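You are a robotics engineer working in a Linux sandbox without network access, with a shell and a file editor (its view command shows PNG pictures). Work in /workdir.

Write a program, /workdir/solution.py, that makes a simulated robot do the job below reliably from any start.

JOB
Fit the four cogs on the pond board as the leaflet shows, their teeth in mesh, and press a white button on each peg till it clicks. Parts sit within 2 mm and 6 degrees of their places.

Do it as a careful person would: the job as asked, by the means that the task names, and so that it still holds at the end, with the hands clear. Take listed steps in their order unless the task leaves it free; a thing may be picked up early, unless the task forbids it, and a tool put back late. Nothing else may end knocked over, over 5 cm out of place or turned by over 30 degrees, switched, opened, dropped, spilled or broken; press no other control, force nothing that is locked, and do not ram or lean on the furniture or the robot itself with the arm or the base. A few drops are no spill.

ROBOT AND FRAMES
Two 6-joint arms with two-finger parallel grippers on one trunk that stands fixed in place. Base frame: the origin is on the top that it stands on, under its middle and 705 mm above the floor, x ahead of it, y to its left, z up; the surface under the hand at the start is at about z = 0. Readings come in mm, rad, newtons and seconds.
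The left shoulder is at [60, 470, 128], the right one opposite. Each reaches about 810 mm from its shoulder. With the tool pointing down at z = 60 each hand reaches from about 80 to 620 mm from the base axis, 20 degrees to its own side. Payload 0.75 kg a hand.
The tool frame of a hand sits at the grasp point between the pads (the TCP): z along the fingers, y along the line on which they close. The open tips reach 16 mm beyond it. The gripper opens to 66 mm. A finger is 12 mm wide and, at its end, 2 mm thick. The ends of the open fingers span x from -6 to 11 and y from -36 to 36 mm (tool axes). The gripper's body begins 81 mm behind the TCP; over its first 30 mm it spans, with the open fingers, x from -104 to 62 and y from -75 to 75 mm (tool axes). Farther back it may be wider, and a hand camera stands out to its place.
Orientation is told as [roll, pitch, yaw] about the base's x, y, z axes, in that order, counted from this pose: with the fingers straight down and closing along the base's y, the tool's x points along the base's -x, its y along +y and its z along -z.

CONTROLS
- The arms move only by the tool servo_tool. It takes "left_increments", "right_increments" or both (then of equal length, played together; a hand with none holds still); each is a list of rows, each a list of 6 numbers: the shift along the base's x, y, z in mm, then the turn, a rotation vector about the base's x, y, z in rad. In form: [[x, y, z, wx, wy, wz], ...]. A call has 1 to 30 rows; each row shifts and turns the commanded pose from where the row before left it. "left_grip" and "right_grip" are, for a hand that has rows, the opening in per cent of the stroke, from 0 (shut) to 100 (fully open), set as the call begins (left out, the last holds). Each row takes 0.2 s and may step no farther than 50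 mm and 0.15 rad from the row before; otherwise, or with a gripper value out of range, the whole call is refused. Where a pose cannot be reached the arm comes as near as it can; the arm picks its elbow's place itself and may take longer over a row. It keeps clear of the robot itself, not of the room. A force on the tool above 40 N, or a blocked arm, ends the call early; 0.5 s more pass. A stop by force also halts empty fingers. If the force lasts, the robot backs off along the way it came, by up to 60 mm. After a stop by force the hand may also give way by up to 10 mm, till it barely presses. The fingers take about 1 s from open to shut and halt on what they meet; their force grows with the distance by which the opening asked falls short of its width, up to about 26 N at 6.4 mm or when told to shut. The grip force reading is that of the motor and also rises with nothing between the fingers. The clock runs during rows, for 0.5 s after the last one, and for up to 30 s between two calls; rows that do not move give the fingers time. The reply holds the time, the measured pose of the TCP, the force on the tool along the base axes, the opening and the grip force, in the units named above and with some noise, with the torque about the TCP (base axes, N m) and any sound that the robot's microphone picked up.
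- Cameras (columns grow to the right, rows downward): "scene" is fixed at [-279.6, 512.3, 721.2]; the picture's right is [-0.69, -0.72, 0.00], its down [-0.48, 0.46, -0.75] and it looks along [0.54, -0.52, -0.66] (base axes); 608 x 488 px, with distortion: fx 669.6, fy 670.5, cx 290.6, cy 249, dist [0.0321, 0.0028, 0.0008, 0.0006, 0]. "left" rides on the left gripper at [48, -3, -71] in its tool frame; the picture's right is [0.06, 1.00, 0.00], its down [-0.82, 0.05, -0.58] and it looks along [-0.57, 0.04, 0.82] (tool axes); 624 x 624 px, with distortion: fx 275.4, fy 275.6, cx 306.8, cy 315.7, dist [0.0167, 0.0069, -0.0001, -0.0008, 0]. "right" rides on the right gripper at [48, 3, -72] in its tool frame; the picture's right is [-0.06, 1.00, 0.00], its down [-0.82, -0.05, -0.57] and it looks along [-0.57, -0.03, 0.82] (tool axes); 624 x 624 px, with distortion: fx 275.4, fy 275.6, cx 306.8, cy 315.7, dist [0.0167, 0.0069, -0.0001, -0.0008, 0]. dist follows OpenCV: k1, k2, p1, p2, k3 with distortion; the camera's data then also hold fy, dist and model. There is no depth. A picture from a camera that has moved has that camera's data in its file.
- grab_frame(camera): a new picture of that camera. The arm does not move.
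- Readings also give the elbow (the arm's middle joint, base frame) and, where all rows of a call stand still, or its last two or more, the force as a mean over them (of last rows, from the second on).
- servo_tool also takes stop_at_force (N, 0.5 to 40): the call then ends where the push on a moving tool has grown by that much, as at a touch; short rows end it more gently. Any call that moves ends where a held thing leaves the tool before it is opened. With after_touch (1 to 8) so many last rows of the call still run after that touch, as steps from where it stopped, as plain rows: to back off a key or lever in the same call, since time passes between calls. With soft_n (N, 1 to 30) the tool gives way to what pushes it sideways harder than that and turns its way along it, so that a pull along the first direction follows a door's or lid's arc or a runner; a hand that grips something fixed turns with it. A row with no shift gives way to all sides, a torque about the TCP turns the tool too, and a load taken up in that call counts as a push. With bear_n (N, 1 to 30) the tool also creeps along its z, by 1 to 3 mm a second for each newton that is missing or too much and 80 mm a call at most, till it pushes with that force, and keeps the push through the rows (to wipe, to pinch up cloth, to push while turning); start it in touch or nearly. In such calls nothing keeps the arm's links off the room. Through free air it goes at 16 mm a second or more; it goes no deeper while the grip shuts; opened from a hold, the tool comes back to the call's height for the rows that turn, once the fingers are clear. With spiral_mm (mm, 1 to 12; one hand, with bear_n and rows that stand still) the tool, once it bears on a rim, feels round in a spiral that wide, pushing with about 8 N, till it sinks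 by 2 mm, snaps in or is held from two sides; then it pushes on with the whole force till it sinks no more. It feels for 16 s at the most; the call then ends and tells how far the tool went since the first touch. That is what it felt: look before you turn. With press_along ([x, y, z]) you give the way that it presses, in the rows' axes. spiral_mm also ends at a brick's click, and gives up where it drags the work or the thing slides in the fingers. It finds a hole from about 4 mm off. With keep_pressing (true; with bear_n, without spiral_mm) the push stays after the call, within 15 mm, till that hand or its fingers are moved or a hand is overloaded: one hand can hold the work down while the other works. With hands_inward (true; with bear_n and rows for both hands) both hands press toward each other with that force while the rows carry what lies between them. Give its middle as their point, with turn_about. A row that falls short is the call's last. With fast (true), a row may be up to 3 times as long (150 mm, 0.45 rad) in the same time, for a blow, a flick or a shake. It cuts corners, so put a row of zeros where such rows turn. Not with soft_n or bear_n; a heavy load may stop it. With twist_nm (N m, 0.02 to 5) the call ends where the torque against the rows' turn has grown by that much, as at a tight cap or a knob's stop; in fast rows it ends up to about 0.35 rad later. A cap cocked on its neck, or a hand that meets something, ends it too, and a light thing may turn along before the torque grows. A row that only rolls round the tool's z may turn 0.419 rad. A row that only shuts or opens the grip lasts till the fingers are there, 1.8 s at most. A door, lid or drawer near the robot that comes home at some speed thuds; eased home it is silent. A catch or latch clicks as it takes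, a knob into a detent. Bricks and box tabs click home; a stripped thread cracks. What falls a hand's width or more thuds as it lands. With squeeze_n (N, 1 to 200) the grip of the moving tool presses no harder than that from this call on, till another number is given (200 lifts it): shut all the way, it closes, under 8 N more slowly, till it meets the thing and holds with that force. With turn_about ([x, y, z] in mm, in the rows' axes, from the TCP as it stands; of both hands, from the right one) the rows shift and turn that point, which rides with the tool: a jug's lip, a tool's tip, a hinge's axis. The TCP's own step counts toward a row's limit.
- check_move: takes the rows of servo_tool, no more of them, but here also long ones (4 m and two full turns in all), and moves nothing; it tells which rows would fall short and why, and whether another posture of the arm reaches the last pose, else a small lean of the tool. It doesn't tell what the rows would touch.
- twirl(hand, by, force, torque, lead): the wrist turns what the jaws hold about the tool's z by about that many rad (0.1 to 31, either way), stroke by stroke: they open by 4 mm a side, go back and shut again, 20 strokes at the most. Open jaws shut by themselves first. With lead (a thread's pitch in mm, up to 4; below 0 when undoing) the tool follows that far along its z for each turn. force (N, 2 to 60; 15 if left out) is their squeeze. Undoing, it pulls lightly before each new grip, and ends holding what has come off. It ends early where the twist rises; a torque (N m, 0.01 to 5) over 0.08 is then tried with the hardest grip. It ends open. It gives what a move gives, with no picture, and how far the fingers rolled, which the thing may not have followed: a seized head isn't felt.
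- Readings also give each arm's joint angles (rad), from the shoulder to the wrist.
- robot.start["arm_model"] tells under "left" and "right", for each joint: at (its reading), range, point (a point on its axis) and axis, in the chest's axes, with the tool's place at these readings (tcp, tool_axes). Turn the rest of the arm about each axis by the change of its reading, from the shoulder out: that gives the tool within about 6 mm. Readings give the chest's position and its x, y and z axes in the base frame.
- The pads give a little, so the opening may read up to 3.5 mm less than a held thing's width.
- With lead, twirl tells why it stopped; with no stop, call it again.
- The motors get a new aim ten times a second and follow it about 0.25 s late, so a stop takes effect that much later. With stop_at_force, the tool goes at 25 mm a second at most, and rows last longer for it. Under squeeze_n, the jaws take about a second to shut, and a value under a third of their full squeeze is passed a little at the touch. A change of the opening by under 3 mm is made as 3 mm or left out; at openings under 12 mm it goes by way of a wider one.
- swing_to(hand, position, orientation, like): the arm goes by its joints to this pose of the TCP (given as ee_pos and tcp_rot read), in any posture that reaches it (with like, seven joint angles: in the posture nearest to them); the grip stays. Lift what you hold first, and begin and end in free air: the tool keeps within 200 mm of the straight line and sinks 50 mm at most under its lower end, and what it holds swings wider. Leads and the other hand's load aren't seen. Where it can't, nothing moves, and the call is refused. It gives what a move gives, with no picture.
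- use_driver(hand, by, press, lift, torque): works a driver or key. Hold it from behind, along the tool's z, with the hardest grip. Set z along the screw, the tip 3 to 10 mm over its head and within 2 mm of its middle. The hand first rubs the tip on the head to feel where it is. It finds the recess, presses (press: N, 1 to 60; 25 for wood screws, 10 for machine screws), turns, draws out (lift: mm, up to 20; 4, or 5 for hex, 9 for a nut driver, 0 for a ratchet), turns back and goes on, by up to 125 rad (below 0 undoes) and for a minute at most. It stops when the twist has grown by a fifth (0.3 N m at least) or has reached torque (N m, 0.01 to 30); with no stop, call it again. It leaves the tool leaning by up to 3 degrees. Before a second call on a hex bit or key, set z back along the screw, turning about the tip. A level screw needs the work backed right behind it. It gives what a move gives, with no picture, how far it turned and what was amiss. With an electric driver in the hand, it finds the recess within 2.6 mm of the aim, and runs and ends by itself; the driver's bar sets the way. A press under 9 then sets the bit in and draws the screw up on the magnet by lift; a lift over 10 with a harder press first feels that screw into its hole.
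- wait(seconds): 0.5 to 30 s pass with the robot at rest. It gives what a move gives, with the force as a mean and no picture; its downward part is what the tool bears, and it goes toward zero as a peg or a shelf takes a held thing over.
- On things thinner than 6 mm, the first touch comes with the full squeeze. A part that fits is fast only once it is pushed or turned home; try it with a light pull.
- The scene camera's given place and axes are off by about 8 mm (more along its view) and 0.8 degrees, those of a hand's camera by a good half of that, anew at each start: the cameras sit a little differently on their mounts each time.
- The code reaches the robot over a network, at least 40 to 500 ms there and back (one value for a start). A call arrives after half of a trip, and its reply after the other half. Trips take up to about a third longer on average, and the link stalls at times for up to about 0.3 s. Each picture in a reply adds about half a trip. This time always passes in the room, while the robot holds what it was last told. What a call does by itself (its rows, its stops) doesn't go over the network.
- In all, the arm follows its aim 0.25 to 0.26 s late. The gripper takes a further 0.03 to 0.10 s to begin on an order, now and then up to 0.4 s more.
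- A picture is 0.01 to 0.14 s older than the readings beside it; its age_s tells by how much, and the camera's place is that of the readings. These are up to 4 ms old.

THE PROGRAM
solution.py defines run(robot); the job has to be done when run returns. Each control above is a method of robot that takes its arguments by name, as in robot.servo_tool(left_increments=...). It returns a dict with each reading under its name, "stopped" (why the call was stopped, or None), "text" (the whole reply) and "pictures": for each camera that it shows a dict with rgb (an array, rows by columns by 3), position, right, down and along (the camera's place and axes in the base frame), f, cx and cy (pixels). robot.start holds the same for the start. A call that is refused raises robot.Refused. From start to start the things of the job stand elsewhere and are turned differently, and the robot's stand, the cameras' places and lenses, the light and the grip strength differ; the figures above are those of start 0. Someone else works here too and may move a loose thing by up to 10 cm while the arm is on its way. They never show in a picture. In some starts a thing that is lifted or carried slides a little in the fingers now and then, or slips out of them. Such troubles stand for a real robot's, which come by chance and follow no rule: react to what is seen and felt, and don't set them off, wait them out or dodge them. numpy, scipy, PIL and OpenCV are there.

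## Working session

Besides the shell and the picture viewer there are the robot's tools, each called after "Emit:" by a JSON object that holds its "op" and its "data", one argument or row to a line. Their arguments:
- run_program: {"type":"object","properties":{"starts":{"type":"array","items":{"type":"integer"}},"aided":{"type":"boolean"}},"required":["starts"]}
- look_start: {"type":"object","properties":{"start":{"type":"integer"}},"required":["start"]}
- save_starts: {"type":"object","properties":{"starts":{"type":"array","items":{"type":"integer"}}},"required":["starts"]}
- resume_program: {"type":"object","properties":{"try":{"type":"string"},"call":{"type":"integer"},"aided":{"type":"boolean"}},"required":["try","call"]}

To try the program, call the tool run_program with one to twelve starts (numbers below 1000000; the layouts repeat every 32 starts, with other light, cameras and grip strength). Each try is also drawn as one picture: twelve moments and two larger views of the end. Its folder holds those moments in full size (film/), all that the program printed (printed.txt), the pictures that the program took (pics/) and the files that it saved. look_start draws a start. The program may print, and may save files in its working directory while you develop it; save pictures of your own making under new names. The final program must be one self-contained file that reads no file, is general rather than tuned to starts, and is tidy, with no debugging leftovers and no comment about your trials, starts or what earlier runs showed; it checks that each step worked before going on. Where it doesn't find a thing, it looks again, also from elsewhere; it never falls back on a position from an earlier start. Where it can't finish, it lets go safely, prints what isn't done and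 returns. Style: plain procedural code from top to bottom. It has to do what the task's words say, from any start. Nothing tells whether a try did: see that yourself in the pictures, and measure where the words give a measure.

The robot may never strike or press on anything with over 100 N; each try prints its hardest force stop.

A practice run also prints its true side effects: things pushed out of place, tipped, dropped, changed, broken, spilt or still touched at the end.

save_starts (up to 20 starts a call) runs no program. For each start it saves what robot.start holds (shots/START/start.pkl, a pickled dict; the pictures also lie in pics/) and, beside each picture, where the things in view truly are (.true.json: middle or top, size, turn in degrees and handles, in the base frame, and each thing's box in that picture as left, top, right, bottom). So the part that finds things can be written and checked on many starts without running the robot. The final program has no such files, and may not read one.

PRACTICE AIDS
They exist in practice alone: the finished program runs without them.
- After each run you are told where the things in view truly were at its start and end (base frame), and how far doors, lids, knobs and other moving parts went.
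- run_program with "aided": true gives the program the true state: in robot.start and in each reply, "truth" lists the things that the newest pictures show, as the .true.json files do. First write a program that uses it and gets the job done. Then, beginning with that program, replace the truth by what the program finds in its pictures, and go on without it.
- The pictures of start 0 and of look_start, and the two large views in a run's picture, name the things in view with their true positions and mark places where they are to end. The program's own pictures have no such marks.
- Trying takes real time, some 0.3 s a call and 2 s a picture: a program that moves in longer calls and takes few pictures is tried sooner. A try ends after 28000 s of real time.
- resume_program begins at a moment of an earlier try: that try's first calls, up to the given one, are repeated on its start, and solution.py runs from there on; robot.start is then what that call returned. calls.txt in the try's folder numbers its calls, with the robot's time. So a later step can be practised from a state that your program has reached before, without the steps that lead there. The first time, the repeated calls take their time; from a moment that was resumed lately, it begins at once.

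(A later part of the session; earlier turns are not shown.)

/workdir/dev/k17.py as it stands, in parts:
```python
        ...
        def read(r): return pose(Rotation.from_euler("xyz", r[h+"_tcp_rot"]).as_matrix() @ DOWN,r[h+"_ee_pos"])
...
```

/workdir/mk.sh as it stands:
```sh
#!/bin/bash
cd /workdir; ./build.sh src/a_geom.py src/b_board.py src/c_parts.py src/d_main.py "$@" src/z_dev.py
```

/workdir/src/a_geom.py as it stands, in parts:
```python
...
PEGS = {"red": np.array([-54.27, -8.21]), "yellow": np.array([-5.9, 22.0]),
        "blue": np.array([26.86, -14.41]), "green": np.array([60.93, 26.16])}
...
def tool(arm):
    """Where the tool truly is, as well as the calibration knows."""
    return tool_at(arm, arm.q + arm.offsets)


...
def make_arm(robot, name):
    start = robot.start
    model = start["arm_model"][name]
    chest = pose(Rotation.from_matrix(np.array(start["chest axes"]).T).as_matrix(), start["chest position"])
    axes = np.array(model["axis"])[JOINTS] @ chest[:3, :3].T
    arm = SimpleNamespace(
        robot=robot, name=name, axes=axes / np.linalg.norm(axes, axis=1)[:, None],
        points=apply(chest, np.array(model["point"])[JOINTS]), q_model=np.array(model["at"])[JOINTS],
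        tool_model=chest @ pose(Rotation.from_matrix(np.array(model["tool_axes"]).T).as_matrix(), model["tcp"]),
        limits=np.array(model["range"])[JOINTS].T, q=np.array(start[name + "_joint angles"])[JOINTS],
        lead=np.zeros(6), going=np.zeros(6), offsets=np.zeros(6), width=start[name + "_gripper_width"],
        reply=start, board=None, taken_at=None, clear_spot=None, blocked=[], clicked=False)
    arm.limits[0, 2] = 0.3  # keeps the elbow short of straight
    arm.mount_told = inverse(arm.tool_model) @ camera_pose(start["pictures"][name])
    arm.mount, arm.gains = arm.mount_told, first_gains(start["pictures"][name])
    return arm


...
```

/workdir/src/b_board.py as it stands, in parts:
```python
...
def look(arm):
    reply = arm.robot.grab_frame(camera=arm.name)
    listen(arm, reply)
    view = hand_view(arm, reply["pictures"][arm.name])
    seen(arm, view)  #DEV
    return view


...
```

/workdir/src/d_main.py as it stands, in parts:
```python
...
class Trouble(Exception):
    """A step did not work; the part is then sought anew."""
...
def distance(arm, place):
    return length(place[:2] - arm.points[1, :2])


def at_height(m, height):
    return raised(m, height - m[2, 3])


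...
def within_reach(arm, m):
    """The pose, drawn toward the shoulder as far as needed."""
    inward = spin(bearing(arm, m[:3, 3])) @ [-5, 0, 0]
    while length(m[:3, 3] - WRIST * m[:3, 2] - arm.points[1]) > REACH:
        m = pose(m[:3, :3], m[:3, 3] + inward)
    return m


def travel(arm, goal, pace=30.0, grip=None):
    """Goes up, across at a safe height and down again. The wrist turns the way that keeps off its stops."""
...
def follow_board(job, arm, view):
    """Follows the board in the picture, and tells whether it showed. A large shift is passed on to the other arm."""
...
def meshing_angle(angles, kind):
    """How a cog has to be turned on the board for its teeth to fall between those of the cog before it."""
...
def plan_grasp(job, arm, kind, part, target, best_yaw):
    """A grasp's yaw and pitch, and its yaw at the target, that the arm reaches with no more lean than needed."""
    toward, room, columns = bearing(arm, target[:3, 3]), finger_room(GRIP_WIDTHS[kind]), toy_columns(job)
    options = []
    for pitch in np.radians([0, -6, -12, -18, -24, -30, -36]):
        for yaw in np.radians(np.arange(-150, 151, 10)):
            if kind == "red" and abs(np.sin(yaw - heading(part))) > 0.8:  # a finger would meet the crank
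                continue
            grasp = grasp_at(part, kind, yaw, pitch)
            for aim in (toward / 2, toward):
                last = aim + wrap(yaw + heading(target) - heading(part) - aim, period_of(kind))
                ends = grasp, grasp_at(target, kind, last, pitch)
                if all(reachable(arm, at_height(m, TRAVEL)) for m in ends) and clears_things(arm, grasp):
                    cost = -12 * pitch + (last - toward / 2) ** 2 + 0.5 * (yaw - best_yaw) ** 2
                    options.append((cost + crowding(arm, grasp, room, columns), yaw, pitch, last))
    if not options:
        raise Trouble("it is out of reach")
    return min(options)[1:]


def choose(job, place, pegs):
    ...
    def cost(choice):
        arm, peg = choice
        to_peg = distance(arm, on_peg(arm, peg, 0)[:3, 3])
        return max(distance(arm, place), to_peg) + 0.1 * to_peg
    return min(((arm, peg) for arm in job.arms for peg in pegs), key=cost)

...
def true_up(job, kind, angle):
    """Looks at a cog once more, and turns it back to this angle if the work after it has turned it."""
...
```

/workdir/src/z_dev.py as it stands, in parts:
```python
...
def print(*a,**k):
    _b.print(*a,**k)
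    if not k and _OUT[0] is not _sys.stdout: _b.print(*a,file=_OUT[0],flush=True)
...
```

```bash
cd /workdir && sed -n 370,720p src/d_main.py; cat src/z_dev.py src/x_drop.py build.sh
```

```text
    arm.taken_at = grip(arm, grasp_at(part, kind, yaw, pitch), -part[:3, 2], GRIP_WIDTHS[kind])
    if kind != "white" and not job.troubles:
        arm.clear_spot = part[:3, 3]
    held = inverse(arm.taken_at) @ part
    note('at grasp', [0], held[:3, 3])  #DEV
    held[1, 3] = 0
    if move(arm, moved(tool(arm), np.r_[25 * part[:3, 2], 0, 0, 0]), 8)["stopped"]:
        raise Trouble("the lift was stopped")
    return see_held(look(arm), kind, held), last


def levelled(part, kind):
    """The pose without its tilt, unless it is that of a cog that clearly leans on something."""
    return part if kind != "white" and part[2, 2] < 0.995 else pose(spin(heading(part)), part[:3, 3])


def see_held(view, kind, *guesses):
    """Where the part sits in the fingers. A short search keeps off other things' edges, a long one follows a slide."""
    spread = (9, 9, 9, 0.003, 0.003, 0.003) if kind == "white" else (5, 5, 5, 0.1, 0.1, 0.3)
    first = view.tool @ guesses[0]
    tries = [(first, (6, 4, 2, 2)), (first @ pose(place=[0, 0, -6]), (6, 4, 2, 2))]
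    tries += [(view.tool @ guess, (2, 2, 2)) for guess in guesses]
    m, share = max((fit_part(view, kind, m, reaches, spread) for m, reaches in tries),
                   key=lambda result: result[1] - 0.015 * length(between(first, result[0])[:3]))
    m = inverse(view.tool) @ m
    note('held', share, m[:3, 3], between(guesses[0], m) * [1, 1, 1, 57, 57, 57])  #DEV
    if share < 0.25:
        raise Trouble("it is not seen in the fingers")
    return m


# ---------------------------------------------------------------- putting on

def look_at_board(job, arm):
    view = look(arm)
    if not follow_board(job, arm, view):
        raise Trouble("the board is not in sight")
    return view


def seat_of(job, arm, view, kind, peg):
    """The pose, in the board's frame, of a part that should sit on this peg, and the share of it borne out."""
    if kind == "white":
        guesses, spread = [on_peg(arm, peg, BUTTON_SEAT)], (1, 1, 5, 0.01, 0.01, 0.01)
    else:
        guesses = [on_peg(arm, peg, WASHER, job.angles[kind] + k * np.pi / 2 / TEETH[kind]) for k in (0, -1, 1, 2)]
        spread = (1, 1, 2, 0.02, 0.02, 1)
    m, share = max((fit_part(view, kind, m, (4, 3, 2, 2), spread) for m in guesses), key=lambda result: result[1])
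    m = inverse(arm.board) @ m
    note('seat', kind, share, m[:3, 3] - [*PEGS[peg], 0], np.degrees(m[:2, 2]), np.degrees(heading(m)))  #DEV
    return m, share


def is_on_peg(job, arm, view, kind, peg):
    m, share = seat_of(job, arm, view, kind, peg)
    if share < 0.4 or length(m[:2, 3] - PEGS[peg]) > 2.5 or m[2, 3] > (BUTTON_SEAT if kind == "white" else WASHER) + 3:
        return False
    job.angles[kind] = heading(m)
    return True


def line_up(job, arm, kind, peg, held, yaw, height):
    """Brings the held part this high above the board over its peg, till a look shows that it is there.

    Gives the part's pose if its foot stood on the board, and its pose in the tool's frame."""
    period, view = period_of(kind), None
    for _ in range(5):
        angle = meshing_angle(job.angles, kind)
        angle += period * np.round(wrap(yaw - heading(on_peg(arm, peg, 0, angle) @ inverse(held))) / period)
        job.angles[kind], seat = angle, on_peg(arm, peg, 0, angle)
        goal = raised(seat, height) @ inverse(held)
        if view is not None and length(between(tool(arm), goal)[:2]) < 7:
            return seat, held
        if not reachable(arm, goal):
            break
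        travel(arm, goal, pace=20 if view is not None or height > PEG_TOP + 10 else 6)
        view = look_at_board(job, arm)
        held = see_held(view, kind, held)
        if kind != "white":
            for other in job.done[-1:]:
                is_on_peg(job, arm, view, other, other)
    raise Trouble("it cannot be brought over its peg")


def put_cog(job, arm, kind, seat, held):
    """Lowers a cog past the peg's tip, its shoulder and the other cog's teeth, and jiggles it where it catches."""
    settle(arm, raised(seat, PEG_TOP + 3) @ inverse(held), 0.9, 2)
    jiggles = [(0, 0, 0), (0, 0, 0), (1.5, 0, 0.07), (-1.5, 0, -0.07), (0, 1.5, 0.14), (0, -1.5, -0.14)]
    for height, past in ((PEG_TOP - 8, PEG_TOP - 3.5), (PEG_SHOULDER - 11, PEG_SHOULDER - 4), (WASHER - 2, WASHER + 4)):
        for x, y, angle in jiggles:
            if move(arm, seat @ pose(spin(angle), [x, y, height]) @ inverse(held), 4, touching=True)["stopped"]:
                raise Trouble("it was stopped on its way down")
            note('lag', height, (inverse(seat) @ tool(arm) @ held)[:3, 3], arm.reply[arm.name + '_ft_force'])  #DEV
            if (tool(arm) @ held)[2, 3] > seat[2, 3] + past:
                held = see_held(look(arm), kind, held)  # it may have slid in the fingers
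            if (tool(arm) @ held)[2, 3] <= seat[2, 3] + past:
                break
        else:
            return False
    gap = (look_at_board(job, arm).tool @ held)[:3, 3] - on_peg(arm, kind, WASHER)[:3, 3]
    note('cog gap', gap)  #DEV
    return length(gap[:2]) < 3 and gap[2] < 4


def put_button(job, arm, peg, held):
    """Steers a button over the peg's tip by the camera, with a push too light to tip it in the fingers."""
    free, board, behind, waits = held, arm.board, 0.0, 0
    slack = 2 + max(distance(arm, tool(arm)[:3, 3]) - 480, 0) / 50  # how far the arm may lag without touching
    for _ in range(24):
        view = look_at_board(job, arm)
        held = see_held(view, "white", held, free)
        tip = on_peg(arm, peg, PEG_TOP)[:3, 3]
        if (view.tool @ free)[2, 3] > tip[2] + 2:
            free = held
        foot, gap = free[:3, 3], (view.tool @ held)[:3, 3] - tip
        off, height = length(gap[:2]), max(gap[2], apply(view.tool, foot)[2] - tip[2])
        note('gap', spin(-heading(view.tool)) @ gap, height, 'behind', behind, tr(arm, tip))  #DEV
        waits += behind > slack
        if off > 8 or waits > 4 or length(between(board, arm.board)[:2]) > 2.5:
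            break
        if arm.clicked or (height < -4 and off < 2) or (behind > slack and height < -1.2 and off < 1):
            return True
        sink = 0 if behind > slack or (off > 0.6 and -1.5 < height < 3.5) else float(np.clip(height - 2, 1.2, 3))
        before = apply(tool(arm), foot)[2]
        creep(arm, foot, np.r_[-gap[:2] * (off > 0.3), -sink])
        behind = max(behind + sink + apply(tool(arm), foot)[2] - before, 0) if height < 1.5 else 0
    return False


def release(arm):
    """Opens the fingers and lifts them clear."""
    set_grip(arm, 34)
    arm.taken_at = None
    move(arm, raised(tool(arm), 35), 12)
    set_grip(arm, STROKE)


def bring(job, arm, kind, peg, place):
    """Takes the part that was seen at this place, puts it on the peg and lets go."""
    held, yaw = pick(job, arm, kind, peg, place)
    for _ in range(4):
        for height in (PEG_TOP + 22, PEG_TOP + 6):
            seat, held = line_up(job, arm, kind, peg, held, yaw, height)
        job.reached_peg = True
        if put_button(job, arm, peg, held) if kind == "white" else put_cog(job, arm, kind, seat, held):
            return release(arm)
        note('RETRY')  #DEV
        relax(arm)
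        move(arm, at_height(tool(arm) @ held, BOARD_TOP + PEG_TOP + 15) @ inverse(held), 6)
    raise Trouble("it does not go onto its peg")


def over_peg(arm, peg, height):
    """A pose for the empty hand this high over a peg, leaning no more than needed."""
    place = on_peg(arm, peg, height)[:3, 3]
    poses = [hand_pose(place, bearing(arm, place) * (0.5 + lean), -lean) for lean in np.radians(np.arange(0, 37, 6))]
    return next((m for m in poses if reachable(arm, at_height(m, TRAVEL))), within_reach(arm, poses[-1]))


def inspect(job, arm, kind, peg):
    """Tells whether the part sits on its peg. What does not show at once is looked at from elsewhere."""
    for height in (None, 70, 95):
        if height or length((tool(arm) - on_peg(arm, peg, 0))[:2, 3]) > 20:
            travel(arm, over_peg(arm, peg, height or 85), grip=STROKE)
        if is_on_peg(job, arm, look_at_board(job, arm), kind, peg):
            return True
    return False


def turn_cog(job, kind, angle):
    """Turns a cog on its peg to this angle."""
    arm, _ = choose(job, on_peg(job.arm, kind, 0)[:3, 3], [kind])
    take_turn(job, arm)
    inspect(job, arm, kind, kind)
    cog = on_peg(arm, kind, WASHER + 1, job.angles[kind])
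    yaw, pitch, _ = plan_grasp(job, arm, kind, cog, cog, bearing(arm, cog[:3, 3]))
    travel(arm, above(arm, grasp_at(cog, kind, yaw, pitch)))
    look_at_board(job, arm)
    cog = on_peg(arm, kind, WASHER + 1, job.angles[kind])
    grip(arm, grasp_at(cog, kind, yaw, pitch), -cog[:3, 2], GRIP_WIDTHS[kind])
    error = wrap(job.angles[kind] - angle, period_of(kind))
    move(arm, cog @ pose(spin(-error)) @ inverse(cog) @ tool(arm), touching=True)
    job.angles[kind] -= error
    release(arm)


# ---------------------------------------------------------------- pressing

def press(job, arm, peg, slant):
    """Presses on a button's top with the shut fingers' ends till it clicks.

    It clicks only while it stands straight, so the fingers keep their place, and rock it if that is not enough."""
    tips = np.array([min(5 + 14 * length(slant[:2, 2]), 9.5), 0, FINGER_END])
    for _ in range(4):
        top = on_peg(arm, peg, BUTTON_TOP)[:3, 3]
        travel(arm, pose(slant, top + [0, 0, 16] - slant @ tips), grip=0)
        set_grip(arm, 0)
        move(arm, pose(slant, top + [0, 0, 6] - slant @ tips), 5)
        look_at_board(job, arm)
        top, behind = on_peg(arm, peg, BUTTON_TOP)[:3, 3], 0.0
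        if length((apply(tool(arm), tips) - top)[:2]) < 7:
            break
    else:
        return
    for _ in range(20):
        gap = apply(tool(arm), tips) - top
        note('near', spin(-heading(tool(arm))) @ gap, 'behind', behind)  #DEV
        if behind > 2 or arm.clicked or gap[2] < -4:
            break
        sink = 0 if length(gap[:2]) > 0.6 and 1 < gap[2] < 3.5 else float(np.clip(gap[2] - 2, 1.2, 3))
        creep(arm, tips, np.r_[-gap[:2] * (gap[2] > 1), -sink])
        behind = max(behind + sink + apply(tool(arm), tips)[2] - top[2] - gap[2], 0) if gap[2] < 1.5 else 0
    touch = apply(tool(arm), tips)
    rocking = [radius * spin(angle)[:, 0] for radius in (0.8, 1.5) for angle in np.arange(6) * np.pi / 3]
    for push, aside in [(3.0, np.zeros(3))] * 6 + [(0.8, aside) for aside in rocking]:
        gap = apply(tool(arm), tips) - touch
        note('press', push, spin(-heading(tool(arm))) @ gap, arm.reply[arm.name + '_ft_force'])  #DEV
        if arm.clicked or length(gap) > 3.5 or creep(arm, tips, (aside - gap) * [1, 1, 0], push)["stopped"]:
            break
    relax(arm)
    move(arm, raised(tool(arm), 25), 12)
    set_grip(arm, STROKE)


def click_home(job, arm, peg):
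    """Presses the button on this peg till it has clicked."""
    slant = tool(arm)[:3, :3]
    for _ in range(3):
        if arm.clicked:
            return
        press(job, arm, peg, slant)
        note('PRESSED', arm.clicked)  #DEV
        if not inspect(job, arm, "white", peg) and not arm.clicked:
            raise Trouble("it is no longer on its peg")
    if not arm.clicked:
        raise Trouble("it does not click")


# ---------------------------------------------------------------- the job

def let_go(arm):
    """Puts back what the hand still holds, and lifts the open hand clear."""
    relax(arm)
    if arm.taken_at is not None and arm.width > 10:
        travel(arm, raised(arm.taken_at, 25))
        move(arm, raised(arm.taken_at, 1), 8)
    if arm.width < STROKE - 5:
        release(arm)
    travel(arm, within_reach(arm, hand_pose([*tool(arm)[:2, 3], 150], heading(tool(arm)))))


def install(job, kind, pegs):
    """Gets a part of this kind onto one of these pegs, and starts anew after any trouble. Gives the peg."""
    job.kind, job.reached_peg = kind, False
    for arm in job.arms:
        arm.blocked = []
    for job.troubles in range(12):
        job.wary = job.dropped or job.troubles > 0
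        try:
            if job.troubles:
                let_go(job.arm)
                note_sightings(job, job.arm, look(job.arm))
            if not (job.reached_peg and (job.arm.clicked or inspect(job, job.arm, kind, job.peg))):
                job.reached_peg = False
                place = best_sighting(job, kind)
                arm, job.peg = choose(job, place, pegs)
                note('=====', kind, arm.name, job.peg, 0, place)  #DEV
                take_turn(job, arm)
                arm.clicked = False
                bring(job, arm, kind, job.peg, place)
                if not inspect(job, arm, kind, job.peg):
                    raise Trouble("it does not sit on its peg")
            if kind == "white":
                click_home(job, job.arm, job.peg)
            return job.peg
        except Trouble as trouble:
            print(f"The {kind} part: {trouble}.")
            job.dropped |= job.arm.taken_at is not None
    raise Trouble(f"the {kind} part could not be fitted")


def true_up(job, kind, angle):
    """Looks at a cog once more, and turns it back to this angle if the work after it has turned it."""
    for _ in range(5):
        try:
            if not inspect(job, job.arm, kind, kind):
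                raise Trouble("it is not seen on its peg")
            note('angle', kind, np.degrees(wrap(job.angles[kind] - angle, period_of(kind))))  #DEV
            if abs(wrap(job.angles[kind] - angle, period_of(kind))) < 0.06:
                return True
            turn_cog(job, kind, angle)
        except Trouble as trouble:
            print(f"The {kind} cog: {trouble}.")
            let_go(job.arm)
    return False


def first_sight(job, robot):
    """Roughly where the board is: by the scene camera, if need be with the arms out of its way, else by a hand's."""
    picture = robot.start["pictures"]["scene"]
    for arm in [*job.arms, *job.arms]:
        board, agreeing = find_board(make_view(picture, camera_pose(picture), first_gains(picture)))
        if agreeing > 250:
            return board
        take_turn(job, arm)
        travel(arm, within_reach(arm, hand_pose([290, 0.3 * arm.points[1, 1], 220])))
        board, agreeing = find_board(look(arm))
        if agreeing > 250:
            return board
        park(arm)
        picture = robot.grab_frame(camera="scene")["pictures"]["scene"]
    raise Trouble("the board was not found")


def run(robot):
    job = SimpleNamespace(arms=[make_arm(robot, "left"), make_arm(robot, "right")], sightings=[], done=[],
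                          buttoned=[], angles={}, wary=False, dropped=False)
    try:
        board = first_sight(job, robot)
        for arm in job.arms[::-1]:
            take_turn(job, arm)
            for view in survey(arm, board):
                note_sightings(job, arm, view)
            board = arm.board
            travel(arm, hand_pose([280, 0.55 * arm.points[1, 1], 180]))
            note_sightings(job, arm, look(arm))
        note([(s.kind, round(float(s.score), 2), s.place.round().tolist()) for s in job.sightings])  #DEV
        for kind in PEGS:
            job.done.append(install(job, kind, [kind]))
        for _ in PEGS:
            job.buttoned.append(install(job, "white", [peg for peg in PEGS if peg not in job.buttoned]))
        angles = {}
        for kind in PEGS:
            angles[kind] = meshing_angle(angles, kind)
            if not true_up(job, kind, angles[kind]):
                print(f"Not done: turning the {kind} cog as the leaflet shows.")
        print("All four cogs are in mesh, and all four buttons have clicked.")
    except (Trouble, robot.Refused) as trouble:
        left = [f"the {kind} cog" for kind in PEGS if kind not in job.done]
        left += [f"the button on the {peg} cog's peg" for peg in PEGS if peg not in job.buttoned]
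        print(f"Stopped: {trouble}. Not done: {', '.join(left) or 'the last check'}.")
    for arm in job.arms:
        try:
            if arm.taken_at is not None or arm.width < STROKE - 5:
                let_go(arm)
            if abs(tool(arm)[1, 3]) < 330 or tool(arm)[2, 3] < 150:
                park(arm)
        except (Trouble, robot.Refused) as trouble:
            print(f"The {arm.name} hand could not be cleared: {trouble}.")


import pickle as _pk
import sys as _sys,builtins as _b
_REC=[None]; _OUT=[_sys.stdout]
def print(*a,**k):
    _b.print(*a,**k)
    if not k and _OUT[0] is not _sys.stdout: _b.print(*a,file=_OUT[0],flush=True)
np.set_printoptions(linewidth=220,suppress=True,precision=2)
def note(*a):
    r=_REC[0]
    print(f"[{len(r.log)-1 if r else ''}]",*[round(float(x),2) if isinstance(x,(float,np.floating)) else x for x in a],file=_OUT[0],flush=True)
class _Rec:
    def __init__(s,robot):
        s._r=robot; s.start=robot.start; s.Refused=robot.Refused; s.log=[('start',{},robot.start)]; s.keep=[]
    def __getattr__(s,name):
        f=getattr(s._r,name)
        def g(**kw):
            r=f(**kw); s.log.append((name,kw,r))
            if r.get('stopped'): note('STOPPED',r['stopped'])
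            for l in r['text'].split('\n'):
                if not l.startswith(('t:','left','right','chest','taken','stops so far')): note('TEXT',l)
            return r
        return g
def tr(arm,place):
    r=_REC[0].log[-1][2]
    bs=[t for t in r.get('truth',[]) if 'button' in t['name']]
    if not bs: return ''
    t=min(bs,key=lambda t:np.linalg.norm(np.array(t['centre'])-place))
    return f"T z{t['centre'][2]:.0f} t{t['tilt']}"
def keep(*a):
    if _REC[0]: _REC[0].keep.append((len(_REC[0].log)-1,)+a)
def seen(arm,view): keep('view',arm.name,{k:v for k,v in vars(arm).items() if k not in('robot','reply')})
_run=run
def run(robot):
    _REC[0]=r=_Rec(robot); _OUT[0]=open('notes.txt','w')
    try: _run(r)
    finally: _pk.dump((r.log,r.keep),open('log.pkl','wb'))


import random as _random
_move, _pick = move, pick
_DROP = {'at': None, 'n': {}}
def pick(job, arm, kind, peg, place):
    r = _pick(job, arm, kind, peg, place)
    key = (kind, peg)
    _DROP['at'] = None
    if not job.troubles and _random.random() < 0.5:
        _DROP['at'] = _random.choice([_random.random(), _random.uniform(0.6, 1), _random.uniform(0.75, 1)])
        _DROP['kind'] = kind
    return r
def move(arm, goal, *a, **k):
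    way = between(tool(arm), goal)
    if _DROP['at'] is not None and arm.taken_at is not None and length(way[:2]) > 60:
        f, _DROP['at'] = _DROP['at'], None
        _move(arm, moved(tool(arm), way * f), *a, **k)
        send(arm, [np.r_[way[:3] / length(way[:3]) * 12 * (0.1 < f < 0.8), 0, 0, 0]] * 3, 40)
        r = set_grip(arm, 0, 6)
        kind = _DROP['kind']
        arm.robot.grab_frame(camera='scene')
        T = [t for t in _REC[0].log[-1][2].get('truth', []) if t['name'] == ('peg button' if kind == 'white' else kind + ' cog')]
        note('DROP', kind, round(f, 2), [(t['centre'], t['tilt']) for t in T if t['centre'][2] < 52])
        return dict(r, stopped='dropped')
    return _move(arm, goal, *a, **k)
_true_up = true_up
def true_up(job, kind, angle):
    if kind == 'red':
        k = _random.choice(list(PEGS))
        inspect(job, job.arm, k, k)
        note('SPOIL', k)
        turn_cog(job, k, job.angles[k] + 0.15)
    return _true_up(job, kind, angle)
#!/bin/bash
# usage: build.sh part... ; joins the parts into solution.py
cd /workdir; cat "$@" > solution.py; python3 -m py_compile solution.py
```

```bash
cd /workdir && cp src/d_main.py src/old_d_main_019.py && python3 - <<'E'
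import re
p='src/d_main.py'; s=open(p).read()
def rep(a,b,n=1):
    global s
    assert s.count(a)==n,(a,s.count(a))
    s=s.replace(a,b)
rep('''    if not options:
        raise Trouble("it is out of reach")''','''    if not options:
        arm.handicap += 200
        raise Trouble("it is out of reach")''')
rep('''    if not options:
        raise Trouble("it lies awkwardly, out of reach")''','''    if not options:
        arm.handicap += 200
        raise Trouble("it lies awkwardly, out of reach")''')
rep('''        return max(distance(arm, place), to_peg) + 0.1 * to_peg
''','''        return max(distance(arm, place), to_peg) + 0.1 * to_peg + arm.handicap
''')
rep('''        arm.blocked = []
    for job.troubles''','''        arm.blocked, arm.handicap = [], 0
    for job.troubles''')
rep('''    view = look(arm)
    if not follow_board(job, arm, view):
        raise Trouble("the board is not in sight")
    return view
''','''    """A picture that shows the board. If it does not, the board is sought from higher up before the step is redone."""
    view = look(arm)
    if follow_board(job, arm, view):
        return view
    travel(arm, within_reach(arm, at_height(tool(arm), 200)))
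    follow_board(job, arm, look(arm))
    raise Trouble("the board was not in sight")
''')
rep('''        angles = {}
        for kind in PEGS:
            angles[kind] = meshing_angle(angles, kind)
            if not true_up(job, kind, angles[kind]):
                print(f"Not done: turning the {kind} cog as the leaflet shows.")
        print("All four cogs are in mesh, and all four buttons have clicked.")
''','''        angles = {}
        for kind in PEGS:
            angles[kind] = meshing_angle(angles, kind)
        askew = [kind for kind in PEGS if not true_up(job, kind, angles[kind])]
        print("All four cogs are on their pegs, and all four buttons have clicked.")
        for kind in askew:
            print(f"Not done: turning the {kind} cog as the leaflet shows.")
''')
open(p,'w').write(s)
p='src/a_geom.py'; s=open(p).read()
rep("blocked=[], clicked=False","blocked=[], handicap=0, clicked=False")
open(p,'w').write(s)
E
./mk.sh && ls runs | tail -3; cat dev/sum.py
```

```text
019_start215
019_start216
019_start217
import sys,pickle,re,glob
import numpy as np
for run in sorted(sum([glob.glob('runs/%s*'%a) for a in sys.argv[1:]],[])):
    txt=re.sub(' +',' ',open(run+('/notes.txt' if glob.glob(run+'/notes.txt') else '/printed.txt')).read())
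    L=txt.split('\n')
    print('##',run[5:],'snaps',txt.count('heard: snap'),'retries',txt.count('RETRY'),'nopress',txt.count('PRESSED False'),'pitches',[int(float(x)) for x in re.findall(r'plan \[ ?\S+ (\S+)',txt) if float(x)!=0])
    for l in L:
        if l and (not l.startswith('[') or 'STOPPED' in l or ('TEXT' in l and 'snap' not in l)): print('    ',l[:200])
```

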